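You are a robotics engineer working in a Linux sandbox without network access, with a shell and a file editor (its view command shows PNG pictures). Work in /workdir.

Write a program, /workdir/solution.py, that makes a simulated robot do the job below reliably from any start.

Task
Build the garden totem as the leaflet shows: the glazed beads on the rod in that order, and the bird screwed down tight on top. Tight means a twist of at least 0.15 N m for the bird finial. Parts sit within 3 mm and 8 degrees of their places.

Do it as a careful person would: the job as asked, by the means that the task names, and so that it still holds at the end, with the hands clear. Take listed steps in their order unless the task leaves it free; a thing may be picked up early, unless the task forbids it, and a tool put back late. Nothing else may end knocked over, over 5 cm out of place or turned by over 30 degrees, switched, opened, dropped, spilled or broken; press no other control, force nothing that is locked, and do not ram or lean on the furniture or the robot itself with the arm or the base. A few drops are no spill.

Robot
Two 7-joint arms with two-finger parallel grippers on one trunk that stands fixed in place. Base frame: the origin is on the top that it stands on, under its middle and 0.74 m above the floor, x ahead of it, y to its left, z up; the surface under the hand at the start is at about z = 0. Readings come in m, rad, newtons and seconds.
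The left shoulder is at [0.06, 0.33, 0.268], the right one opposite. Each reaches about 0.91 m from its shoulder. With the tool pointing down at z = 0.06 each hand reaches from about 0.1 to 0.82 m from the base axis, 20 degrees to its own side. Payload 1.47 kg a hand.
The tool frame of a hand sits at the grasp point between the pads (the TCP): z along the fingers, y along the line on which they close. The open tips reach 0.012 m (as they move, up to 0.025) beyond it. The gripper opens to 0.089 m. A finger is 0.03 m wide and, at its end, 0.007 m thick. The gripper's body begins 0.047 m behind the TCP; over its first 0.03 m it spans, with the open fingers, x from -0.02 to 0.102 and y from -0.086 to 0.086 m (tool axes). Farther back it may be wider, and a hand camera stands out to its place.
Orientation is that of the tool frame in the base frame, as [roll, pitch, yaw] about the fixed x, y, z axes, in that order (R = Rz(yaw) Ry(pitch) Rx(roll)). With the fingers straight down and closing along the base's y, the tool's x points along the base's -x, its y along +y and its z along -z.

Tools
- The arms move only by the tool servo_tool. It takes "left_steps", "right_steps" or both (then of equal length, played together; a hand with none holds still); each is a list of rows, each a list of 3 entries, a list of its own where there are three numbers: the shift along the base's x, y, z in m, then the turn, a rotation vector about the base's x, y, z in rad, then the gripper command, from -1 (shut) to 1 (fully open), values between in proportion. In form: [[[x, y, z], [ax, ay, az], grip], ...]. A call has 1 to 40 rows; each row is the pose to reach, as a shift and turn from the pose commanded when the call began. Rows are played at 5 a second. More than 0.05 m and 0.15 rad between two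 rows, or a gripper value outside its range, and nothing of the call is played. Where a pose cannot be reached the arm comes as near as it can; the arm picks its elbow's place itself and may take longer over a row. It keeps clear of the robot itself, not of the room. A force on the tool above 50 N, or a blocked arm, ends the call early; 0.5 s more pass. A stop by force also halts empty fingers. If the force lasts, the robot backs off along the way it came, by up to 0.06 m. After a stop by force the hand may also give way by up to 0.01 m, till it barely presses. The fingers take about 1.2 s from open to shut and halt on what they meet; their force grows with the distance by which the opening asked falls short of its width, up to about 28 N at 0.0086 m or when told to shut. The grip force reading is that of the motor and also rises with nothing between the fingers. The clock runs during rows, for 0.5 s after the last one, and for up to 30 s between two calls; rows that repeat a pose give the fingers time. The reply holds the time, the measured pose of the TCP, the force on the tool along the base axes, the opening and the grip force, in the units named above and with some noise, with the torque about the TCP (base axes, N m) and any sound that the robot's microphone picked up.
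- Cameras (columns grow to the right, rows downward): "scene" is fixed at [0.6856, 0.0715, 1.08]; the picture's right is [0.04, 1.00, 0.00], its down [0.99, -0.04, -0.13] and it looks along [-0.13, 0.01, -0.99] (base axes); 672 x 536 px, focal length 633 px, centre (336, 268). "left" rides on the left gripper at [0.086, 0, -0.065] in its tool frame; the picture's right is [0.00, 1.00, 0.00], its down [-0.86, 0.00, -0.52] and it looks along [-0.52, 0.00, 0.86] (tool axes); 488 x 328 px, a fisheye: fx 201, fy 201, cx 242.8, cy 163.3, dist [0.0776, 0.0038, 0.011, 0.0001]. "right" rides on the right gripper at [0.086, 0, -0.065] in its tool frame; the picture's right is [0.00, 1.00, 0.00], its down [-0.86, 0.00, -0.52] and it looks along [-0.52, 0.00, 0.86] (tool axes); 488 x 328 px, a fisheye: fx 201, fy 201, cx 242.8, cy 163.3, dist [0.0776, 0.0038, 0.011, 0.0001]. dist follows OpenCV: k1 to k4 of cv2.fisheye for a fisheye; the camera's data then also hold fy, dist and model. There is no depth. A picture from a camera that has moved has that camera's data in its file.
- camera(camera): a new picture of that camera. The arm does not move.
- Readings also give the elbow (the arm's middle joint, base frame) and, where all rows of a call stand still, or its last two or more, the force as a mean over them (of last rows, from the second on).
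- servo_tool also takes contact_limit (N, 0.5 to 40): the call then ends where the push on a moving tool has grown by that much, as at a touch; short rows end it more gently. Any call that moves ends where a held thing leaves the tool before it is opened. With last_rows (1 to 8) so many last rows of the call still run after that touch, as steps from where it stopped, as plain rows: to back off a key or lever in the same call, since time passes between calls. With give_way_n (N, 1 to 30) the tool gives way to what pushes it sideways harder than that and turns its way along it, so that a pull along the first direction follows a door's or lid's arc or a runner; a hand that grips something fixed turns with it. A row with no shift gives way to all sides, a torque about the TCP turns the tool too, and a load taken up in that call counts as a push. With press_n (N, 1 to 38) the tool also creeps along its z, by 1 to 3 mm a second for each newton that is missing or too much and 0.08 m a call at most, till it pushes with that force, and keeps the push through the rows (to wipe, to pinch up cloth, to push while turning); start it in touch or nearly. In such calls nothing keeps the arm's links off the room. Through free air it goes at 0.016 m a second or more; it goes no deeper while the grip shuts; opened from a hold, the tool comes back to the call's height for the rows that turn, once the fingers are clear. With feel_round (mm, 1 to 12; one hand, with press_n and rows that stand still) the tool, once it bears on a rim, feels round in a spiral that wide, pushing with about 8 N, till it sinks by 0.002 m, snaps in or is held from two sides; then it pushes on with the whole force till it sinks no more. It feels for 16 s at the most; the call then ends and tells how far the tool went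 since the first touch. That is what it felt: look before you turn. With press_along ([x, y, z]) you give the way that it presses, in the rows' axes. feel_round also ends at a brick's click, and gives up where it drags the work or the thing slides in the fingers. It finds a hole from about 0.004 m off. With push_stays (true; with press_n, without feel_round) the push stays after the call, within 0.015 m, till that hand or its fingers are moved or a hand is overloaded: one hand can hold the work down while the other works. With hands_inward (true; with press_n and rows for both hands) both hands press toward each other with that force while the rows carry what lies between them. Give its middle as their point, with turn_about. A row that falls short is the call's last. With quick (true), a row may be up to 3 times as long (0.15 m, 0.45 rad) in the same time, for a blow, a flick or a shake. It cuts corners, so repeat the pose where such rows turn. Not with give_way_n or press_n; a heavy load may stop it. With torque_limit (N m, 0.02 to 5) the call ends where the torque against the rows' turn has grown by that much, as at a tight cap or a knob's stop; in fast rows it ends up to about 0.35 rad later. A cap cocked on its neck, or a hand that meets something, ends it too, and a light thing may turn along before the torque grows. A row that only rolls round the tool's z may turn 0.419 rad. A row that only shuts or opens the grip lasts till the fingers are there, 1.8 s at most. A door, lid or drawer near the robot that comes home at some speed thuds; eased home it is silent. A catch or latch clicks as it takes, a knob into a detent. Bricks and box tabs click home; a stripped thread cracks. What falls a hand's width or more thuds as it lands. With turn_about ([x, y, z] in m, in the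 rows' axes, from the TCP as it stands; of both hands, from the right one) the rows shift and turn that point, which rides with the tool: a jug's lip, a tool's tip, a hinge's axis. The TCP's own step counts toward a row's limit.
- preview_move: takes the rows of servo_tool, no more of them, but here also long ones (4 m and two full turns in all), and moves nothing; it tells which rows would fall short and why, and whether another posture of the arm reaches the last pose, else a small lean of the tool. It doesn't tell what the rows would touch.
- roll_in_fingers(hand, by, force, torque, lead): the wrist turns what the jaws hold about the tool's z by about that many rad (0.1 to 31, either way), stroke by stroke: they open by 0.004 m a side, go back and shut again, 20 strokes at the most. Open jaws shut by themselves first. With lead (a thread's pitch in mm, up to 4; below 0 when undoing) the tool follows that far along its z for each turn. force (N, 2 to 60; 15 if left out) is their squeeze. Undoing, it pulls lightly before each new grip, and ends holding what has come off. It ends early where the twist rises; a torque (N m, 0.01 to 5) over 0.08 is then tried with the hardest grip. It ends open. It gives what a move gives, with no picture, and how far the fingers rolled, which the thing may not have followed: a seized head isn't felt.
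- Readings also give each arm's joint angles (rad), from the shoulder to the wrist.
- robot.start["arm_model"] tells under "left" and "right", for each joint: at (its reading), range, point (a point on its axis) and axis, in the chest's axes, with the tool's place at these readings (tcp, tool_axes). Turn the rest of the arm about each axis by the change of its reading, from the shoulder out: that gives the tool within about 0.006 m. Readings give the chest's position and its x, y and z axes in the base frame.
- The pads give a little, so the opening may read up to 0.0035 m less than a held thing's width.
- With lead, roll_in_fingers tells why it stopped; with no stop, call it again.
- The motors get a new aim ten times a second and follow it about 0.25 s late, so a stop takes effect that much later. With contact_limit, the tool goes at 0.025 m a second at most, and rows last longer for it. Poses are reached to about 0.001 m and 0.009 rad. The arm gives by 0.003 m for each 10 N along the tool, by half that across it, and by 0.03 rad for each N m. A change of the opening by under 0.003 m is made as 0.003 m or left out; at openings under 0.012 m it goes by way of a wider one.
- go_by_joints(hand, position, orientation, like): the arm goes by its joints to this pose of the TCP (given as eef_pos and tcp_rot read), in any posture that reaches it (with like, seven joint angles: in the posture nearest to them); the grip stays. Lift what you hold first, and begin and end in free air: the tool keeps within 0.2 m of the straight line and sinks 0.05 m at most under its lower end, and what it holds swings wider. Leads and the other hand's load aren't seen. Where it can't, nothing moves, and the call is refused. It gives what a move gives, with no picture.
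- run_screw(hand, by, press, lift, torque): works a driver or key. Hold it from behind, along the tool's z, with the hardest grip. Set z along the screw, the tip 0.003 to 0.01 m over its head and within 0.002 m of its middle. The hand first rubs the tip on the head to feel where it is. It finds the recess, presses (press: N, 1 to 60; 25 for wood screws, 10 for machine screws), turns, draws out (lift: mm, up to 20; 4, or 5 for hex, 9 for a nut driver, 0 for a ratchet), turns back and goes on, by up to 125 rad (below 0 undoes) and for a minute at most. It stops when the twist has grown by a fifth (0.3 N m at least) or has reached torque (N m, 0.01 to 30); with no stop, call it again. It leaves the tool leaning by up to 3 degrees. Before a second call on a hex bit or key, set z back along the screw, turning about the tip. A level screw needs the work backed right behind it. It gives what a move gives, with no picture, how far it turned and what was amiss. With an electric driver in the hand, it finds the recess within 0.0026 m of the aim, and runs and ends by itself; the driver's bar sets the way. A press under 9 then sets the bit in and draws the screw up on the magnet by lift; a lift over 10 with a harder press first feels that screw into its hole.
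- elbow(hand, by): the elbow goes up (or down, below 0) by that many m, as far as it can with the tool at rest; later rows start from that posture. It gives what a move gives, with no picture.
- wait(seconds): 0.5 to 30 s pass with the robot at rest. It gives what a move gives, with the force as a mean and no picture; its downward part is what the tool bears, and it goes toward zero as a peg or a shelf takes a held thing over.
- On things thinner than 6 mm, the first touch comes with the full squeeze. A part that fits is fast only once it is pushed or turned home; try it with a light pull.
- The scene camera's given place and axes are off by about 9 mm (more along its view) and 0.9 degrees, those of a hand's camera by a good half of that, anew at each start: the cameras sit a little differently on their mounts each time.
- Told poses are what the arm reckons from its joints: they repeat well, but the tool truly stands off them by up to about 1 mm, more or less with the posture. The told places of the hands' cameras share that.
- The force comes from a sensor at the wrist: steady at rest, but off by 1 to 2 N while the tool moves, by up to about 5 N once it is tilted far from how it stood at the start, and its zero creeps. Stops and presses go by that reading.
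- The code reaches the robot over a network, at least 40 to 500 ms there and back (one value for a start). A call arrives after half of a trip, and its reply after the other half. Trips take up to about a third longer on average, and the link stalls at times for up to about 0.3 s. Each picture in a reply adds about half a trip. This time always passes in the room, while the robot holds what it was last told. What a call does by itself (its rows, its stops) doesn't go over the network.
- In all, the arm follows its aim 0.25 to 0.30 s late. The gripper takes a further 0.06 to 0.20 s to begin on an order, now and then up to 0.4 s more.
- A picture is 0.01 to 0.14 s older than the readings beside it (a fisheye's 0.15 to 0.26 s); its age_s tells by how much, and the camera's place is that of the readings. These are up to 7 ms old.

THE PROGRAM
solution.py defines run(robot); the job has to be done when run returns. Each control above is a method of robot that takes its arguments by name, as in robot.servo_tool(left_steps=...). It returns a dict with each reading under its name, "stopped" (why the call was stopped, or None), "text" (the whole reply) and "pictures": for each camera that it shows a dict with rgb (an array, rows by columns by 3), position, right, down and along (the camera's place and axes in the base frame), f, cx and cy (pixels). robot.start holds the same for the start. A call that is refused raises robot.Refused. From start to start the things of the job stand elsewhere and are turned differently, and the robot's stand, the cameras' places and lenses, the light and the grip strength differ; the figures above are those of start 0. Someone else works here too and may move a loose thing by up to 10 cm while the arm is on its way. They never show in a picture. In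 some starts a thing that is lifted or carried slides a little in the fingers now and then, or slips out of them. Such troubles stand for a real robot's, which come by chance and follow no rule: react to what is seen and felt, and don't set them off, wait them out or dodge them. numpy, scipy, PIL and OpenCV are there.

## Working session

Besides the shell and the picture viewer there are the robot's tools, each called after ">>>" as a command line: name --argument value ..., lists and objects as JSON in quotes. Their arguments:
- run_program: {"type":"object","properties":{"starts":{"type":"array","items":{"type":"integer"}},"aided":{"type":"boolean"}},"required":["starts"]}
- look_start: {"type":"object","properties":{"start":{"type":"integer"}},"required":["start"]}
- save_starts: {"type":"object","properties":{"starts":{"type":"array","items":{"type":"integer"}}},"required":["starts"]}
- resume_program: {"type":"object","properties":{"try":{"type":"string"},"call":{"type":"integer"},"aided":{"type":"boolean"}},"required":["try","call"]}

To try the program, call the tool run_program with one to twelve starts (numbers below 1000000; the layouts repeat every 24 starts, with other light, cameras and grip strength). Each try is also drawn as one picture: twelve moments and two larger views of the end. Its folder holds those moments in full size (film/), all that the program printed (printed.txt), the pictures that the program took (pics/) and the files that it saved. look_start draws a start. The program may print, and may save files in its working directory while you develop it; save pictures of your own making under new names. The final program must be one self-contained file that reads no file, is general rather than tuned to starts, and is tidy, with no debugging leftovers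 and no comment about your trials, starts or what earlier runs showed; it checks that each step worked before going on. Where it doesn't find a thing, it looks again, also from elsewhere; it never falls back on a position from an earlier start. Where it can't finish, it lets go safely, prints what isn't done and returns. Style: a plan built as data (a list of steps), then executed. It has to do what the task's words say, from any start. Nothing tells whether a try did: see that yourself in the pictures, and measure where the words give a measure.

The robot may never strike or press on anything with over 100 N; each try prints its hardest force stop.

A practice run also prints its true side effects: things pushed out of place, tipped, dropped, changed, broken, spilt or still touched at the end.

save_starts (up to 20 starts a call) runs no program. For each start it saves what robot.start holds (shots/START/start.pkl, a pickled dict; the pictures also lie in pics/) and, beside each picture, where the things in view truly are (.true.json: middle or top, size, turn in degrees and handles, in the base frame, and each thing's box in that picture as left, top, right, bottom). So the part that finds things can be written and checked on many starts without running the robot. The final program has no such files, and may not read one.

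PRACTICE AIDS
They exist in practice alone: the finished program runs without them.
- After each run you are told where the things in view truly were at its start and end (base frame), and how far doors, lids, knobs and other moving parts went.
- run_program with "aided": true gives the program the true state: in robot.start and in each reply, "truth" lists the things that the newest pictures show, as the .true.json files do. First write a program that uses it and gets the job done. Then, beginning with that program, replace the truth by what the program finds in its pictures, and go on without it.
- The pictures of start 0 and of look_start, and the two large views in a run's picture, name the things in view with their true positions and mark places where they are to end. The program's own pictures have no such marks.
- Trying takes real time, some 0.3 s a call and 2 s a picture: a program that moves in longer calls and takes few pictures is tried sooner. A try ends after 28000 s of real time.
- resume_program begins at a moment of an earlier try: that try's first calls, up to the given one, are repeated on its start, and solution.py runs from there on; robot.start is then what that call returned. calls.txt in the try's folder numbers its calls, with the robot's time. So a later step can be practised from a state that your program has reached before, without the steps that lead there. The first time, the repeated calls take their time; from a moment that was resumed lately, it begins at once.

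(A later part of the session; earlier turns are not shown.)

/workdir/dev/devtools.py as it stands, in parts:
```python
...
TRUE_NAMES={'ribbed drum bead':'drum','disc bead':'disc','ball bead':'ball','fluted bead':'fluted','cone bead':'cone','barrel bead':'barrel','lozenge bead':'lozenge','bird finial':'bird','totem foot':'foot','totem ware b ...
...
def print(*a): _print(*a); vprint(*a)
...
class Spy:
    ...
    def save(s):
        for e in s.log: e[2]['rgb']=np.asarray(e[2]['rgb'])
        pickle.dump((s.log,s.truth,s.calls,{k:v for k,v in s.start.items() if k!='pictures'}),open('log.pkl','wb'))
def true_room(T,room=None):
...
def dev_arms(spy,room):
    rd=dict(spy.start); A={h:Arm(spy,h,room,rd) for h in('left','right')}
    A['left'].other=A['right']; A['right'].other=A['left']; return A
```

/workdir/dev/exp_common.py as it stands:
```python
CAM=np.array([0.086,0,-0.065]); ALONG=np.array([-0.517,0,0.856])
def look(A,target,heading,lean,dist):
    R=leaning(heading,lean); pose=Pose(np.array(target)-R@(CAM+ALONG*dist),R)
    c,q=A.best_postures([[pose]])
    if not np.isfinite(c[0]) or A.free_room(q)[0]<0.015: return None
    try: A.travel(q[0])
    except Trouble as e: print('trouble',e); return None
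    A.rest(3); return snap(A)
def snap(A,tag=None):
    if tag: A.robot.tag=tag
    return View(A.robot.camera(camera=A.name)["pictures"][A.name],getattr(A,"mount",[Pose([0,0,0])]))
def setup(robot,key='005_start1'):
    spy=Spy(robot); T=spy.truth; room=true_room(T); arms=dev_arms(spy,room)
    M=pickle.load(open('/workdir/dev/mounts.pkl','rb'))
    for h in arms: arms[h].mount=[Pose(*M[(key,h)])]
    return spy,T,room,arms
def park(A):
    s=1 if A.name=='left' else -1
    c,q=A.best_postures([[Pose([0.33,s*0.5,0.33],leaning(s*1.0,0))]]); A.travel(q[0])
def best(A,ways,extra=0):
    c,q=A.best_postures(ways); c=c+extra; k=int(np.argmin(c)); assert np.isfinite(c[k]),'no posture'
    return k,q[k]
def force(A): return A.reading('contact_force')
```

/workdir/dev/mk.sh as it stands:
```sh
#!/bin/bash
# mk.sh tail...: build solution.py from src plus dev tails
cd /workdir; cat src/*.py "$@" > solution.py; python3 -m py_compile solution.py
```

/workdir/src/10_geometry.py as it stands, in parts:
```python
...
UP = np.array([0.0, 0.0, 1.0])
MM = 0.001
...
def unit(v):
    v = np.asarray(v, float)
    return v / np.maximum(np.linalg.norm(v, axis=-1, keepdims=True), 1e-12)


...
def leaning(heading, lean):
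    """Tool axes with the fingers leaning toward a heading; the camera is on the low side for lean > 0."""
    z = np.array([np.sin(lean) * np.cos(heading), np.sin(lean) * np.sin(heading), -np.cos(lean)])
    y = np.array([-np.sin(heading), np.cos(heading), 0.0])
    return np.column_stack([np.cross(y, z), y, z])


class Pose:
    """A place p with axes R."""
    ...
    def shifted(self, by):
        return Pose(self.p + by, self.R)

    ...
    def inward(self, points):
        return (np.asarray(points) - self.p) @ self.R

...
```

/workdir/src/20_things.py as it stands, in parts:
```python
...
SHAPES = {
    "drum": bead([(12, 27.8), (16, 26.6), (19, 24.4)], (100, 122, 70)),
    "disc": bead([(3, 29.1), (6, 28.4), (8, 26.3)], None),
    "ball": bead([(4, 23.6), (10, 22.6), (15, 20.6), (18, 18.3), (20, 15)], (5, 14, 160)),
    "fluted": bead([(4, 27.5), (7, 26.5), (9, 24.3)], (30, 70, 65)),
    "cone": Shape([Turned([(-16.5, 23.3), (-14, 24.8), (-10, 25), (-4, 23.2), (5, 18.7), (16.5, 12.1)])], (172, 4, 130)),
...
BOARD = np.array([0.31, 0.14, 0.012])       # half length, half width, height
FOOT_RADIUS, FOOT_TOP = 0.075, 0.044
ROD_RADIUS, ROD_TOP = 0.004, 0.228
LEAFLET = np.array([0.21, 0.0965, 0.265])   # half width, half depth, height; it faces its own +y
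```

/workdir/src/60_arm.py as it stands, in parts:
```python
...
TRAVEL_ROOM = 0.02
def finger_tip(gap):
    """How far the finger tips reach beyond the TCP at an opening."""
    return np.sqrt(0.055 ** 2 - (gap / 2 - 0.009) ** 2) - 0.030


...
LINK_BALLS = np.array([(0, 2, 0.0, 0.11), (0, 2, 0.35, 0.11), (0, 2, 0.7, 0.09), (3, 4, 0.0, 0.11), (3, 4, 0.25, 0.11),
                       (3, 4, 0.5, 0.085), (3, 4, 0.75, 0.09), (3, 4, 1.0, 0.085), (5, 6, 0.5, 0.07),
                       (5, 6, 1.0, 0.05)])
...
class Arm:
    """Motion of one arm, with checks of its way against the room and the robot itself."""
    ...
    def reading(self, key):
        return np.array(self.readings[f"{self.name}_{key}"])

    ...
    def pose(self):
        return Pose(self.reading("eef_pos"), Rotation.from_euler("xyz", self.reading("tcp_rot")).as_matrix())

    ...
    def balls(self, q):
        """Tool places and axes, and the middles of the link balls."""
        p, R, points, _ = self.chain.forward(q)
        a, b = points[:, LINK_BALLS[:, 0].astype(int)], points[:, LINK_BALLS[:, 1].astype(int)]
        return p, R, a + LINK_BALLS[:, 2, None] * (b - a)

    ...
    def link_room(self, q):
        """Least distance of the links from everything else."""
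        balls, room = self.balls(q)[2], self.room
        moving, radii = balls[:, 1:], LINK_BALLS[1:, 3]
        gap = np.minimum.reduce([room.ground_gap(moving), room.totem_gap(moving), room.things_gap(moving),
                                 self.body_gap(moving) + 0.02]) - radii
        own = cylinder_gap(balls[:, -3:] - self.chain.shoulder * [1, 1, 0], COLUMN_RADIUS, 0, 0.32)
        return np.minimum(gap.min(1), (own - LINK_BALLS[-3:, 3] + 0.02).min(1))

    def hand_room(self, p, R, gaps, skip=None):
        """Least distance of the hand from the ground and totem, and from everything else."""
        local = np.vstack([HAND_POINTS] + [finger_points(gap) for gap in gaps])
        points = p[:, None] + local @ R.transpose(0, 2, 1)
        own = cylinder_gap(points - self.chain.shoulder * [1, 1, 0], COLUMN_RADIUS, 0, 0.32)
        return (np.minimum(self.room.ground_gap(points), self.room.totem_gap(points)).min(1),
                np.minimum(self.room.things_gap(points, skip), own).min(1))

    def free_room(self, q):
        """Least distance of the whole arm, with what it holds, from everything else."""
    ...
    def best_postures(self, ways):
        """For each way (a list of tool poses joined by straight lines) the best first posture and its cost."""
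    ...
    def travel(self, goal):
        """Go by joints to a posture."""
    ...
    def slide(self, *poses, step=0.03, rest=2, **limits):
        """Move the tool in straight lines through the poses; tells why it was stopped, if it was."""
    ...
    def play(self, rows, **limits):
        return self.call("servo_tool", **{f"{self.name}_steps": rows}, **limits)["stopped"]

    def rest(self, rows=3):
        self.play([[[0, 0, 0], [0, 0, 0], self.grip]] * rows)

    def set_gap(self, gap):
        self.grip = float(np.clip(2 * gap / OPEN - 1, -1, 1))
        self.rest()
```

```bash
cd /workdir
cat > dev/exp_screw.py <<'EOF'
def run(robot):
    spy=Spy(robot); T={TRUE_NAMES[t['name']]:t for t in json.load(open('/workdir/shots/1/pics/000_scene.true.json'))['things']}
    room=true_room(T); del room.loose['bird']
    S=pickle.load(open('/workdir/shots/1/start.pkl','rb')); spy.start=dict(spy.start,arm_model=S['arm_model']); spy.start['chest position']=S['chest position']
    arms=dev_arms(spy,room); A,B=arms['left'],arms['right']; B.grip=-1
    try:
        def turnrows(a,g,dz=0,n=None):
            n=n or int(np.ceil(abs(a)/.4)); return [[[0,0,dz*j/n],[0,0,-a*j/n],g] for j in range(1,n+1)]
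        B.play(turnrows(-2.2,-1)); B.rest(); z0=B.pose.p[2]-.005
        ways=[]
        for hd in np.arange(24)*np.pi/12:
            for ln in(-.7,-.9):
                R=leaning(hd,ln); tip=room.foot.p+UP*.043+R[:,2]*[1,1,0]/abs(np.sin(ln))*-.042
                g=Pose(tip-R@[-.015,0,finger_tip(.07)],R); r=A.hand_room(g.p[None]+[0,0,.01],R[None],[.07]); 
                if r[0][0]>.004 and r[1][0]>.02: ways.append([g.shifted(.05*UP-.06*g.axis),g.shifted(.012*UP)])
        k,q=best(A,ways); A.set_gap(.07); A.travel(q); A.slide(ways[k][1]); print(A.slide(A.pose.shifted(-.025*UP),step=.002,contact_limit=4),A.pose.p-ways[k][1].p)
        print(A.play([[[0,0,0],[0,0,0],A.grip]]*8,press_n=15,press_along=[0,0,-1],push_stays=True),force(A),A.pose.p-ways[k][1].p); snap(A,'hold')
        print(B.slide(B.pose.shifted(-.025*UP),step=.002,contact_limit=4)); B.rest(); print('sunk',(B.pose.p[2]-z0)*1e3,force(B)); snap(B,'on'); print(spy.truth['bird'])
        a=np.pi; tot=0
        for i in range(12):
            q0=B.q[6]; B.grip=-1
            if i==11: break
            st=B.play([[[0,0,0],[0,0,0],-1]]+turnrows(a,-1,-.000625),torque_limit=.25,**(dict(press_n=3) if i==0 else {})); B.rest(); tot+=B.q[6]-q0
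            print(i,round(tot/6.283,2),'z',round((B.pose.p[2]-z0)*1e3,2),B.pose.p[:2],force(B),B.reading('ft_torque'),B.gap,st)
            if st: break
            B.play([[[0,0,0],[0,0,0],1]]+turnrows(-np.pi,1)+[[[0,0,0],[0,0,np.pi],1]])
        snap(B,'x'); print(spy.truth['bird'],force(A),spy.n)
        B.rest(4); q0=B.q[6]; B.play(turnrows(2.5,-1,-.0005),torque_limit=.15)
        for j in range(24):
            B.play(turnrows(.07,-1,n=1)*4); r=[l for l in B.readings['text'].split('\n') if not l.startswith(('t:','left_','right_','chest'))]
            print(round((tot+B.q[6]-q0)/6.283,3),B.reading('ft_torque')[2],B.gap,r)
            if abs(B.reading('ft_torque')[2])>1.2 or B.q[6]>2.9: break
        B.set_gap(.088); snap(B,'end'); print(spy.truth['bird'],spy.truth['foot'])
    finally: spy.save()
import json
EOF
dev/mk.sh dev/devtools.py dev/exp_common.py dev/exp_screw.py
```

```text
(no output)
```

>>> resume_program --try "007_start1" --call 45 --aided true

```text
start 1: the program ran to its end; ended at 245 s after 73 calls; force stops 0; side effects: totem foot is still touched; picture: runs/009_start1/film.png
truly, at the start (base frame, m): ribbed drum bead middle [0.413, 0.119, 0.031], turned 1.0 degrees; disc bead middle [0.473, -0.263, 0.02], turned -179.0 degrees; ball bead middle [0.572, -0.274, 0.032], turned 88.0 degrees; fluted bead middle [0.516, 0.31, 0.017], turned -151.0 degrees; cone bead middle [0.517, 0.174, 0.029], turned -89.0 degrees; barrel bead middle [0.501, 0.104, 0.025], turned -41.0 degrees; bird finial middle [0.407, 0.252, 0.026], turned -137.0 degrees; lozenge bead middle [0.385, -0.255, 0.029], turned 90.0 degrees; totem foot middle [0.435, -0.01, 0.12], turned 90.0 degrees; totem ware board middle [0.455, -0.01, 0.006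], turned 90.0 degrees; garden totem leaflet middle [0.174, -0.04, 0.133], turned 86.0 degrees
truly, at the end (base frame, m): ribbed drum bead middle [0.413, 0.119, 0.031], turned 1.0 degrees; disc bead middle [0.473, -0.263, 0.02], turned -179.0 degrees; ball bead middle [0.572, -0.274, 0.032], turned 88.0 degrees; fluted bead middle [0.516, 0.31, 0.017], turned -151.0 degrees; cone bead middle [0.517, 0.174, 0.029], turned -89.0 degrees; barrel bead middle [0.501, 0.104, 0.025], turned -41.0 degrees; bird finial middle [0.435, -0.011, 0.243], turned 64.0 degrees; totem foot middle [0.435, -0.011, 0.12], turned 90.0 degrees; totem ware board middle [0.455, -0.01, 0.006], turned 90.0 degrees; garden totem leaflet middle [0.174, -0.04, 0.133], turned 86.0 degrees; lozenge bead middle [0.385, -0.255, 0.029], turned 90.0 degrees
centre': [0.435, -0.011, 0.243], 'size': [0.067, 0.029, 0.054], 'yaw': -57.0, 'tilt': 0, 'foot_top_z': [0.216, 0.271]} [-2.7  0.8 15.2] 45
5.993 0.01 0.0276 ["right joints allow a turn about the tool's z of: [1.92, -4.014]"]
6.004 0.01 0.0276 ["right joints allow a turn about the tool's z of: [1.745, -4.189]"]
6.015 0.01 0.0276 ["right joints allow a turn about the tool's z of: [1.745, -4.189]"]
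6.027 0.02 0.0276 ["right joints allow a turn about the tool's z of: [1.745, -4.363]"]
6.037 0.02 0.0276 ["right joints allow a turn about the tool's z of: [1.571, -4.363]"]
6.05 0.02 0.0276 ["right joints allow a turn about the tool's z of: [1.571, -4.363]"]
6.061 0.01 0.0276 ["right joints allow a turn about the tool's z of: [1.396, -4.538]"]
6.073 0.02 0.0276 ["right joints allow a turn about the tool's z of: [1.396, -4.538]"]
6.084 0.02 0.0276 ["right joints allow a turn about the tool's z of: [1.396, -4.712]"]
6.095 0.01 0.0276 ["right joints allow a turn about the tool's z of: [1.222, -4.712]"]
6.107 0.02 0.0276 ["right joints allow a turn about the tool's z of: [1.222, -4.887]"]
6.118 0.01 0.0276 ["right joints allow a turn about the tool's z of: [1.047, -4.887]"]
6.129 0.01 0.0276 ["right joints allow a turn about the tool's z of: [1.047, -4.887]"]
6.14 0.01 0.0276 ["right joints allow a turn about the tool's z of: [1.047, -5.061]"]
6.152 0.01 0.0276 ["right joints allow a turn about the tool's z of: [0.873, -5.061]"]
6.164 0.0 0.0276 ["right joints allow a turn about the tool's z of: [0.873, -5.236]"]
6.174 0.02 0.0276 ["right joints allow a turn about the tool's z of: [0.698, -5.236]"]
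6.186 0.0 0.0276 ["right joints allow a turn about the tool's z of: [0.698, -5.236]"]
6.196 0.0 0.0276 ["right joints allow a turn about the tool's z of: [0.698, -5.411]"]
6.207 0.02 0.0276 ["right joints allow a turn about the tool's z of: [0.524, -5.411]"]
6.219 0.02 0.0276 ["right joints allow a turn about the tool's z of: [0.524, -5.585]"]
6.23 0.02 0.0276 ["right joints allow a turn about the tool's z of: [0.349, -5.585]"]
6.242 0.01 0.0276 ["right joints allow a turn about the tool's z of: [0.349, -5.585]"]
6.252 0.01 0.0276 ["right joints allow a turn about the tool's z of: [0.349, -5.76]"]
{'name': 'bird finial', 'centre': [0.435, -0.011, 0.243], 'size': [0.067, 0.029, 0.054], 'yaw': 64.0, 'tilt': 0, 'foot_top_z': [0.215, 0.27]} {'name': 'totem foot', 'centre': [0.435, -0.011, 0.12], 'size': [0.15, 0.15, 0.216], 'yaw': 90.0, 'tilt': 0, 'foot_top_z': [0.012, 0.228]}
```

View /workdir/view/leaf.png

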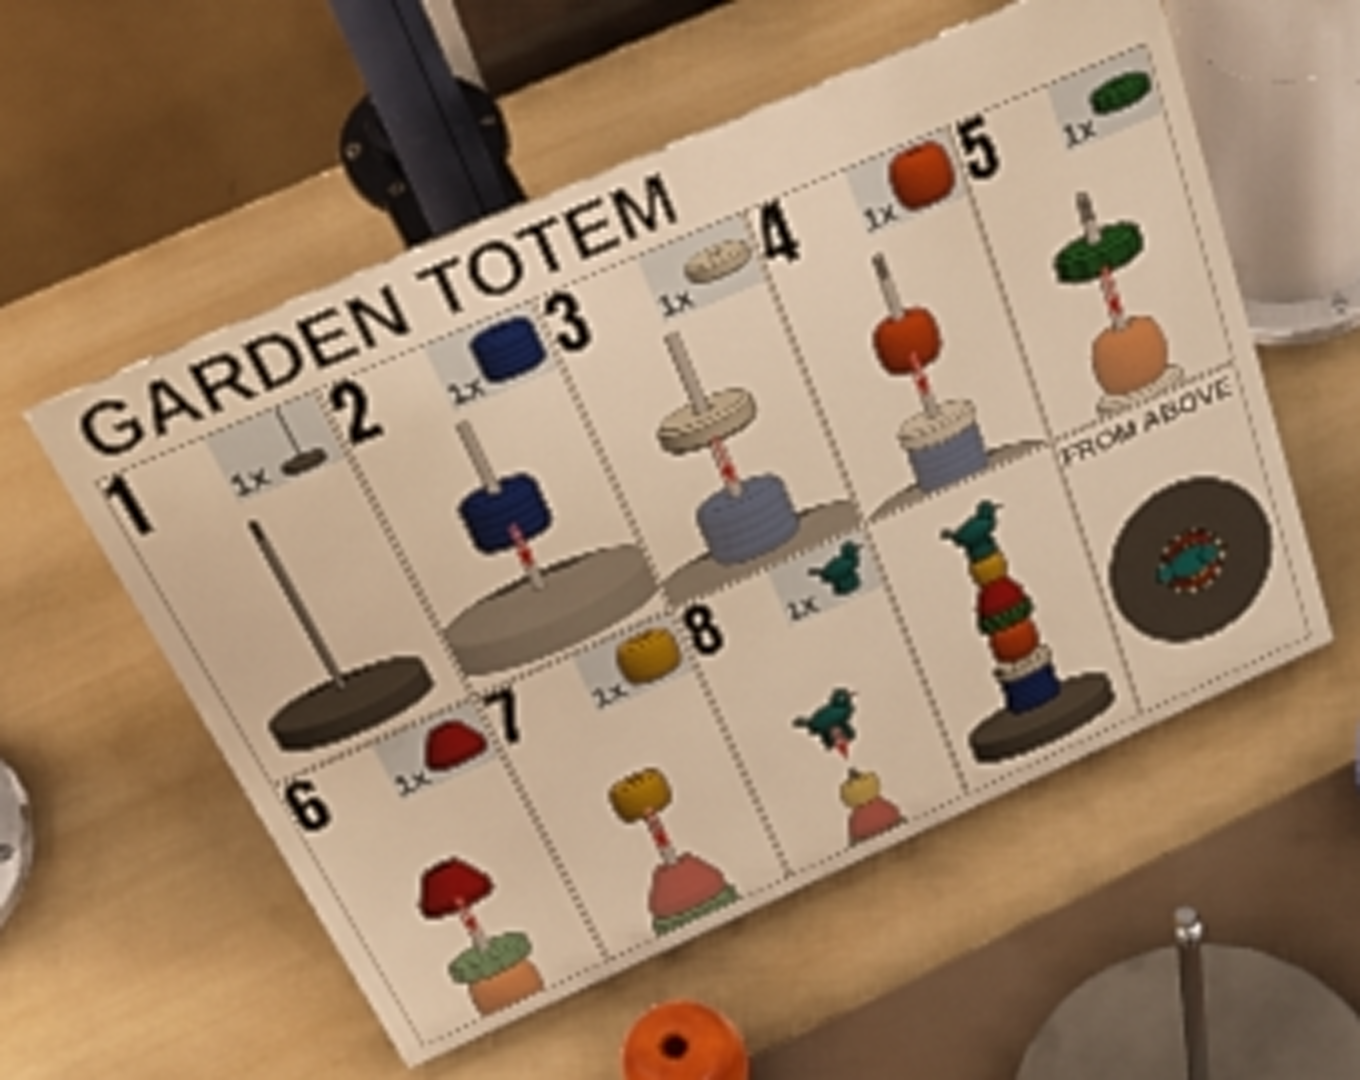

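```bash
cd /workdir && tail -4 runs/009_start1/calls.txt; head -20 runs/009_start1/printed.txt | cut -c1-200
cat > dev/exp_screw2.py <<'EOF'
def run(robot):
    spy=Spy(robot); B=Arm.__new__(Arm); B.robot=spy; B.name='right'; B.readings=dict(spy.start); B.grip=1
    try:
        def turnrows(a,g,dz=0,n=None):
            n=n or int(np.ceil(abs(a)/.4)); return [[[0,0,dz*j/n],[0,0,-a*j/n],g] for j in range(1,n+1)]
        B.play(turnrows(-np.pi,1)+[[[0,0,0],[0,0,np.pi],1]]); B.grip=-1; B.rest(3); q0=B.q[6]
        B.play(turnrows(.7,-1),torque_limit=.15)
        for j in range(36):
            B.play(turnrows(.05,-1,n=1)*4); r=[l for l in B.readings['text'].split('\n') if not l.startswith(('t:','left_','right_','chest','right joints'))]
            print(round(B.q[6]-q0,2),B.reading('ft_torque')[2],B.gap,B.readings['left_contact_force'],r)
            if abs(B.reading('ft_torque')[2])>1.2 or B.q[6]>2.9 or r: break
        B.set_gap(.088); snap(B,'end'); print(spy.truth['bird']['yaw'],spy.truth['foot']['yaw'])
    finally: spy.save()
EOF
dev/mk.sh dev/devtools.py dev/exp_common.py dev/exp_screw2.py
```

```text
115 239.8 s servo_tool
116 241.5 s servo_tool
117 243.9 s servo_tool
118 244.2 s camera
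stopped in row 10 (left hand): the force on the tool changed by as much as was asked; the commanded pose now lies on the row's line, as far along as the tool got [-0.0001  0.0003 -0.0145]
None [-2.3  2.2 15.1] [ 0.0002 -0.0002 -0.0149]
stopped in row 7 (right hand): the force on the tool changed by as much as was asked; the commanded pose now lies on the row's line, as far along as the tool got
sunk -3.699999999999981 [ 0.1  0.1 -0.2]
{'name': 'bird finial', 'centre': [0.434, -0.011, 0.251], 'size': [0.067, 0.029, 0.054], 'yaw': 125.0, 'tilt': 3, 'foot_top_z': [0.222, 0.279]}
0 0.51 z -4.7 [ 0.4347 -0.0102] [1.6 0.2 2.7] [ 0.15 -0.21 -0.01] 0.0276 None
1 1.02 z -6.2 [ 0.4353 -0.011 ] [ 4.   2.1 -0.1] [-0.19  0.19  0.02] 0.0276 None
2 1.53 z -6.8 [ 0.4351 -0.011 ] [ 4.   2.  -0.1] [-0.17  0.2   0.03] 0.0276 None
3 2.04 z -7.3 [ 0.4352 -0.0113] [ 2.6 -0.1  0.3] [0.   0.   0.03] 0.0276 None
4 2.54 z -7.8 [ 0.4349 -0.0115] [4.4 1.1 0.7] [-0.05  0.04  0.02] 0.0276 None
5 3.05 z -8.6 [ 0.4356 -0.0118] [ 3.3 -0.5 -0.1] [-0.06  0.05  0.01] 0.0276 None
6 3.56 z -9.3 [ 0.4355 -0.012 ] [ 3.  -1.2  0. ] [-0.05  0.04  0.02] 0.0276 None
7 4.06 z -9.8 [ 0.4354 -0.0119] [ 3.6 -0.7 -0.1] [-0.04  0.03  0.01] 0.0276 None
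8 4.57 z -10.7 [ 0.4351 -0.0116] [ 3.6 -0.5  0. ] [-0.17  0.15  0.03] 0.0276 None
9 5.08 z -10.9 [ 0.4354 -0.0116] [ 3.2 -0.3  0.1] [-0.05  0.02  0.02] 0.0276 None
10 5.58 z -12.1 [ 0.4353 -0.0117] [ 3.4 -1.   0.2] [-0.04 -0.01  0.01] 0.0276 None
{'name': 'bird finial', 'centre': [0.435, -0.011, 0.243], 'size': [0.067, 0.029, 0.054], 'yaw': -57.0, 'tilt': 0, 'foot_top_z': [0.216, 0.271]} [-2.7  0.8 15.2] 45
5.993 0.01 0.0276 ["right joints allow a turn about the tool's z of: [1.92, -4.014]"]
6.004 0.01 0.0276 ["right joints allow a turn about the tool's z of: [1.745, -4.189]"]
6.015 0.01 0.0276 ["right joints allow a turn about the tool's z of: [1.745, -4.189]"]
```

>>> resume_program --try "009_start1" --call 118 --aided true

```text
start 1: the program ran to its end; ended at 313 s after 41 calls; force stops 0; side effects: totem foot is still touched; picture: runs/010_start1/film.png
truly, at the start (base frame, m): ribbed drum bead middle [0.413, 0.119, 0.031], turned 1.0 degrees; disc bead middle [0.473, -0.263, 0.02], turned -179.0 degrees; ball bead middle [0.572, -0.274, 0.032], turned 88.0 degrees; fluted bead middle [0.516, 0.31, 0.017], turned -151.0 degrees; cone bead middle [0.517, 0.174, 0.029], turned -89.0 degrees; barrel bead middle [0.501, 0.104, 0.025], turned -41.0 degrees; bird finial middle [0.407, 0.252, 0.026], turned -137.0 degrees; lozenge bead middle [0.385, -0.255, 0.029], turned 90.0 degrees; totem foot middle [0.435, -0.01, 0.12], turned 90.0 degrees; totem ware board middle [0.455, -0.01, 0.006], turned 90.0 degrees; garden totem leaflet middle [0.174, -0.04, 0.133], turned 86.0 degrees
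truly, at the end (base frame, m): ribbed drum bead middle [0.413, 0.119, 0.031], turned 1.0 degrees; disc bead middle [0.473, -0.263, 0.02], turned -179.0 degrees; ball bead middle [0.572, -0.274, 0.032], turned 88.0 degrees; fluted bead middle [0.516, 0.311, 0.017], turned -151.0 degrees; cone bead middle [0.517, 0.174, 0.029], turned -89.0 degrees; barrel bead middle [0.501, 0.104, 0.025], turned -41.0 degrees; bird finial middle [0.434, -0.011, 0.242], turned -55.0 degrees; totem foot middle [0.435, -0.011, 0.12], turned 89.0 degrees; totem ware board middle [0.455, -0.01, 0.006], turned 90.0 degrees; garden totem leaflet middle [0.174, -0.04, 0.133], turned 86.0 degrees; lozenge bead middle [0.385, -0.255, 0.029], turned 90.0 degrees
0.76 0.02 0.0276 [-2.2, 1.2, 15.0] []
0.81 0.01 0.0276 [-2.3, 1.5, 15.1] []
0.86 0.02 0.0276 [-2.4, 1.4, 15.1] []
0.91 0.02 0.0276 [-2.3, 1.3, 15.0] []
0.97 0.02 0.0276 [-2.4, 1.4, 15.2] []
1.02 0.02 0.0276 [-2.4, 1.4, 15.1] []
1.07 0.02 0.0276 [-2.4, 1.5, 15.1] []
1.12 0.02 0.0276 [-2.5, 1.5, 15.1] []
1.17 0.02 0.0276 [-2.4, 1.4, 15.1] []
1.22 0.02 0.0276 [-2.5, 1.6, 15.1] []
1.27 0.02 0.0276 [-2.5, 1.5, 15.2] []
1.33 0.02 0.0276 [-2.6, 1.5, 15.2] []
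1.38 0.01 0.0276 [-2.5, 1.4, 15.1] []
1.42 0.01 0.0276 [-2.5, 1.5, 15.2] []
1.48 -0.01 0.0276 [-2.5, 1.5, 15.2] []
1.53 0.03 0.0276 [-2.6, 1.5, 15.3] []
1.58 0.0 0.0276 [-2.4, 1.4, 15.2] []
1.63 0.0 0.0276 [-2.3, 1.4, 15.1] []
1.68 0.04 0.0276 [-2.4, 1.4, 15.1] []
1.74 0.04 0.0276 [-2.3, 1.4, 15.2] []
1.78 0.06 0.0276 [-2.3, 1.4, 15.1] []
1.84 0.09 0.0276 [-2.3, 1.3, 15.1] []
1.89 0.12 0.0276 [-2.3, 1.3, 15.1] []
1.94 0.13 0.0276 [-2.3, 1.3, 15.0] []
1.99 0.15 0.0276 [-2.3, 1.4, 15.1] []
2.04 0.17 0.0276 [-2.3, 1.3, 15.1] []
2.09 0.18 0.0276 [-2.3, 1.2, 15.0] []
2.14 0.17 0.0276 [-2.2, 1.2, 14.9] []
2.18 0.5 0.0276 [-2.2, 1.3, 15.0] []
2.23 0.46 0.0276 [-2.2, 1.1, 15.1] []
2.28 0.48 0.0276 [-2.1, 1.2, 15.0] []
2.33 0.56 0.028 [-2.1, 1.2, 15.1] []
2.38 0.7 0.028 [-2.1, 1.0, 15.1] []
2.43 0.82 0.0288 [-2.0, 0.9, 15.0] []
2.48 0.8 0.0296 [-2.0, 0.8, 14.9] []
2.53 0.9 0.03 [-1.9, 0.7, 14.8] []
-55.0 89.0
```

```bash
cd /workdir
python3 - <<'EOF'
import pickle,glob,json,numpy as np
np.set_printoptions(precision=2,suppress=True,linewidth=200)
for s in list(range(0,27)):
    if s==2: continue
    S=pickle.load(open(f'shots/{s}/start.pkl','rb'))
    T={}
    for c in('left','right','scene'):
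        for t in json.load(open(f'shots/{s}/pics/000_{c}.true.json'))['things']: T[t['name']]=t
    L=T.get('garden totem leaflet'); 
    print(s,np.array(S['left_eef_pos']),np.array(S['right_eef_pos']),np.array(S['left_joint angles']),S['right_joint angles'][6],np.array(S['pictures']['scene']['position']),len(T),L and (L['centre'][:2],L['yaw']))
EOF
grep -n "servo r" runs/009_start1/log.txt | cut -c1-60 | sed -n 5,12p
```

```text
0 [0.44 0.32 0.31] [ 0.43 -0.33  0.31] [ 1.38 -0.78 -0.95  2.1  -0.61  1.57 -2.54] -2.553 [0.69 0.07 1.08] 10 None
1 [0.38 0.26 0.3 ] [ 0.44 -0.14  0.29] [ 1.04 -0.65 -0.62  2.29 -0.36  1.42 -2.56] -2.564 [1.01 0.62 1.15] 11 ([0.174, -0.04], 86.0)
3 [0.44 0.45 0.27] [ 0.46 -0.04  0.35] [-1.11 -0.35  0.72  2.18  0.24  1.23  2.64] -2.515 [0.61 0.54 0.97] 10 ([0.591, -0.125], -177.0)
4 [0.33 0.21 0.35] [ 0.38 -0.08  0.31] [ 0.92 -0.67 -0.34  2.23 -0.21  1.55 -2.48] -2.428 [ 0.69 -0.23  1.04] 11 ([0.168, -0.045], 89.0)
5 [0.38 0.1  0.35] [ 0.42 -0.29  0.26] [ 0.85 -0.29 -0.19  1.99 -0.06  1.44 -2.46] -2.573 [ 0.98 -0.01  1.31] 11 ([0.176, -0.009], 92.0)
6 [0.41 0.22 0.29] [ 0.36 -0.16  0.36] [ 0.65 -0.42 -0.29  2.25 -0.12  1.29 -2.73] -2.4 [ 0.7  -0.13  1.09] 11 ([0.173, -0.003], 87.0)
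7 [0.42 0.47 0.28] [0.46 0.02 0.28] [-0.08 -0.33 -0.27  2.21 -0.09  1.25  2.84] -2.403 [ 0.89 -0.18  1.32] 11 ([0.187, 0.012], 89.0)
8 [0.32 0.03 0.37] [ 0.5  -0.44  0.3 ] [ 0.77 -0.27  0.07  1.91  0.02  1.5  -2.3 ] 2.854 [ 0.44 -0.44  1.  ] 11 ([0.46, 0.124], -2.0)
9 [0.33 0.44 0.37] [0.39 0.05 0.33] [-0.95 -0.66  0.36  2.17  0.22  1.6   2.49] -2.276 [0.67 0.58 0.99] 10 ([0.597, -0.114], 177.0)
10 [0.35 0.3  0.33] [ 0.43 -0.33  0.33] [ 1.45 -1.11 -0.73  2.25 -0.66  1.81 -2.25] -2.7 [0.81 0.01 1.08] 11 ([0.169, 0.025], 92.0)
11 [0.37 0.28 0.3 ] [ 0.38 -0.09  0.33] [ 1.27 -0.87 -0.74  2.3  -0.54  1.56 -2.4 ] -2.464 [0.75 0.28 1.  ] 11 ([0.185, 0.015], 87.0)
12 [0.38 0.35 0.34] [ 0.38 -0.08  0.3 ] [ 1.11 -0.86 -0.73  2.18 -0.53  1.67 -2.61] -2.466 [0.94 0.55 0.72] 10 ([0.542, -0.122], -171.0)
13 [0.36 0.53 0.34] [0.52 0.02 0.28] [-0.93 -0.42  0.28  2.11  0.11  1.44  2.45] -2.421 [0.49 0.61 1.38] 11 ([0.448, -0.123], 175.0)
14 [0.39 0.03 0.28] [ 0.35 -0.41  0.36] [ 0.57 -0.12  0.16  2.02  0.02  1.24 -2.43] 2.576 [ 0.48 -0.59  1.  ] 11 ([0.433, 0.126], -6.0)
15 [0.36 0.36 0.36] [0.51 0.03 0.29] [-0.73 -0.66  0.42  2.19  0.26  1.57  2.75] -2.414 [0.62 0.59 1.32] 11 ([0.594, -0.112], -169.0)
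16 [0.35 0.18 0.37] [ 0.42 -0.19  0.29] [ 1.06 -0.55 -0.41  2.09 -0.21  1.57 -2.43] -2.428 [0.72 0.1  0.99] 11 ([0.193, 0.004], 88.0)
17 [0.36 0.29 0.36] [ 0.46 -0.01  0.36] [ 0.64 -0.63 -0.34  2.19 -0.2   1.55 -2.78] -2.457 [ 0.75 -0.07  0.96] 11 ([0.176, 0.032], 91.0)
18 [0.35 0.3  0.35] [ 0.67 -0.33  0.22] [ 1.03 -0.8  -0.57  2.21 -0.4   1.64 -2.56] -2.798 [ 0.79 -0.08  1.09] 11 ([0.159, 0.038], 89.0)
19 [0.32 0.43 0.37] [0.46 0.01 0.36] [-0.74 -0.69  0.24  2.2   0.15  1.62  2.6 ] -2.414 [0.59 0.59 0.96] 10 ([0.581, -0.111], -174.0)
20 [0.41 0.47 0.28] [0.46 0.01 0.29] [-1.07 -0.43  0.59  2.23  0.25  1.29  2.54] -2.419 [0.51 0.62 1.06] 11 ([0.449, -0.058], -179.0)
21 [0.39 0.35 0.31] [ 0.38 -0.09  0.34] [ 1.22 -0.94 -0.83  2.23 -0.64  1.64 -2.54] -2.464 [0.74 0.16 1.04] 11 ([0.181, 0.033], 91.0)
22 [0.36 0.38 0.34] [0.39 0.04 0.31] [ 1.16 -1.02 -0.73  2.18 -0.63  1.8  -2.58] -2.286 [0.74 0.19 1.04] 11 ([0.167, 0.011], 88.0)
23 [0.34 0.19 0.34] [ 0.37 -0.14  0.35] [ 0.92 -0.59 -0.33  2.22 -0.18  1.49 -2.48] -2.428 [ 0.87 -0.13  1.05] 11 ([0.168, -0.023], 92.0)
24 [0.41 0.27 0.28] [ 0.43 -0.33  0.28] [ 1.34 -0.79 -0.87  2.26 -0.57  1.47 -2.44] -2.546 [0.71 0.18 1.07] 11 ([0.165, 0.035], 91.0)
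25 [0.35 0.17 0.33] [ 0.37 -0.12  0.31] [ 0.87 -0.51 -0.28  2.21 -0.14  1.43 -2.49] -2.445 [0.87 0.06 1.  ] 11 ([0.174, -0.04], 86.0)
26 [0.34 0.41 0.36] [0.39 0.03 0.34] [-0.92 -0.71  0.41  2.22  0.26  1.59  2.54] -2.313 [0.68 0.48 1.03] 10 ([0.567, -0.101], -171.0)
17:   [12] servo r t=100.1 p=[0.4347, -0.0102, 0.2661] F=[1.
18:   [13] servo r t=101.5 p=[0.4347, -0.0102, 0.2661] F=[1.
20:   [14] servo r t=105.1 p=[0.4338, -0.0109, 0.2648] F=[0.
21:   [15] servo r t=109.0 p=[0.4353, -0.011, 0.2646] F=[4.4
22:   [16] servo r t=110.4 p=[0.4353, -0.011, 0.2646] F=[4.0
24:   [17] servo r t=114.5 p=[0.4337, -0.0109, 0.2643] F=[-0
25:   [18] servo r t=118.3 p=[0.4351, -0.0109, 0.264] F=[3.9
26:   [19] servo r t=119.8 p=[0.4351, -0.011, 0.264] F=[4.0,
```

```bash
cd /workdir && cat > src/40_room.py <<'EOF'


# ---------------------------------------------------------------- what is where

def cylinder_gap(points, radius, low, high):
    """Distance from points to a cylinder about the z axis; negative inside."""
    side = np.hypot(points[..., 0], points[..., 1]) - radius
    end = np.maximum(low - points[..., 2], points[..., 2] - high)
    return np.hypot(np.maximum(side, 0), np.maximum(end, 0)) + np.minimum(np.maximum(side, end), 0)


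def box_gap(points, low, high):
    """Distance from points to a box along the axes; negative inside."""
    over = np.maximum(np.subtract(low, points), np.subtract(points, high))
    return np.linalg.norm(np.maximum(over, 0), axis=-1) + np.minimum(over.max(-1), 0)


class Room:
    """The places of all things. Until the bench is surveyed, all below the leaflet's height counts as taken."""

    def __init__(self):
        self.board = self.foot = self.leaflet = None
        self.loose = {}
        self.stack = []

    @property
    def surveyed(self):
        return self.leaflet is not None

    def seat(self, name):
        """Where the middle of a part sits on the rod."""
        below = self.stack[:self.stack.index(name)] if name in self.stack else self.stack
        return self.foot.p + UP * (FOOT_TOP + sum(SHAPES[n].height for n in below) + SHAPES[name].height / 2)

    def support(self, p):
        """Height of the surface under a point."""
        return BOARD[2] if (np.abs(self.board.inward(p)[:2]) < BOARD[:2]).all() else 0.0

    def ground_gap(self, points):
        """Distance to the table and the board."""
        if not self.surveyed:
            return points[..., 2]
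        half = BOARD + [2 * MM, 2 * MM, 0]
        return np.minimum(points[..., 2], box_gap(self.board.inward(points), -half, half))

    def totem_gap(self, points):
        if not self.surveyed:
            return points[..., 2]
        local = points - self.foot.p
        gap = np.minimum(cylinder_gap(local, FOOT_RADIUS, 0, FOOT_RIM), cylinder_gap(local, ROD_RADIUS, 0, ROD_TOP))
        for name in self.stack:
            shape, middle = SHAPES[name], self.seat(name)[2]
            gap = np.minimum(gap, cylinder_gap(local, shape.radius, middle - shape.height / 2, middle + shape.height / 2))
        return gap

    def leaflet_gap(self, points):
        if not self.surveyed:
            return points[..., 2] - LEAFLET[2]
        u, v, w = np.moveaxis(self.leaflet.inward(points), -1, 0)
        face = unit([LEAFLET[2], 2 * LEAFLET[1]])
        return np.maximum.reduce([np.abs(u) - LEAFLET[0], np.abs(v) - LEAFLET[1], w - LEAFLET[2],
                                  (v - LEAFLET[1]) * face[0] + w * face[1]])

    def things_gap(self, points, skip=None):
        """Distance to the leaflet and the loose parts, less an allowance for how well they are known."""
        gap = self.leaflet_gap(points) - 8 * MM
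        for name, pose in self.loose.items():
            if name != skip:
                shape, local = SHAPES[name], pose.inward(points)
                gap = np.minimum(gap, cylinder_gap(local, shape.radius, -shape.height / 2, shape.height / 2) - 3 * MM)
        return gap
EOF
python3 - <<'EOF'
s=open('src/20_things.py').read()
s=s.replace("FOOT_RADIUS, FOOT_TOP = 0.075, 0.044","FOOT_RADIUS, FOOT_RIM, FOOT_TOP = 0.075, 0.042, 0.044   # the beads rest on a washer")
open('src/20_things.py','w').write(s)
s=open('src/60_arm.py').read()
s=s.replace("""        moving, radii = balls[:, 1:], LINK_BALLS[1:, 3]
""","""        first = 1 if room.surveyed else 3
        moving, radii = balls[:, first:], LINK_BALLS[first:, 3]
""")
open('src/60_arm.py','w').write(s)
EOF
cat > dev/exp_survey.py <<'EOF'
def look2(A,target,dist,leans):
    poses=[]
    for hd in np.arange(16)*np.pi/8:
        for ln in leans:
            R=leaning(hd,ln); poses.append(Pose(np.array(target)-R@(CAM+ALONG*dist),R))
    c,q=A.best_postures([[p] for p in poses]); c[A.free_room(q)<TRAVEL_ROOM]=np.inf
    k=int(np.argmin(c))
    if not np.isfinite(c[k]): print('no look',target); return
    A.travel(q[k]); A.rest(2); return snap(A)
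def run(robot):
    spy=Spy(robot); room=Room(); arms=dev_arms(spy,room)
    try:
        for A in arms.values():
            A.mount=[Pose([0,0,0])]
            if A.pose.p[2]<.35: A.slide(A.pose.shifted(UP*(.36-A.pose.p[2])),step=.04,rest=1)
        for h,A in sorted(arms.items(),key=lambda a:-abs(a[1].pose.p[1])):
            s=1 if h=='left' else -1
            c,q=A.best_postures([[Pose([0.30,s*0.52,0.36],leaning(s*1.4,0))]]); A.travel(q[0]); A.home=A.q
        spy.tag='survey'; spy.camera(camera='scene')
        for h,s in(('left',1),('right',-1)):
            A=arms[h]
            for t in([.36,.3*s,0],[.62,.24*s,0],[.40,.04*s,0]): look2(A,t,.45,(-.65,-.5,-.35))
            A.travel(A.home)
        print('ok')
    finally: spy.save()
EOF
dev/mk.sh dev/devtools.py dev/exp_common.py dev/exp_survey.py
```

```text
(no output)
```

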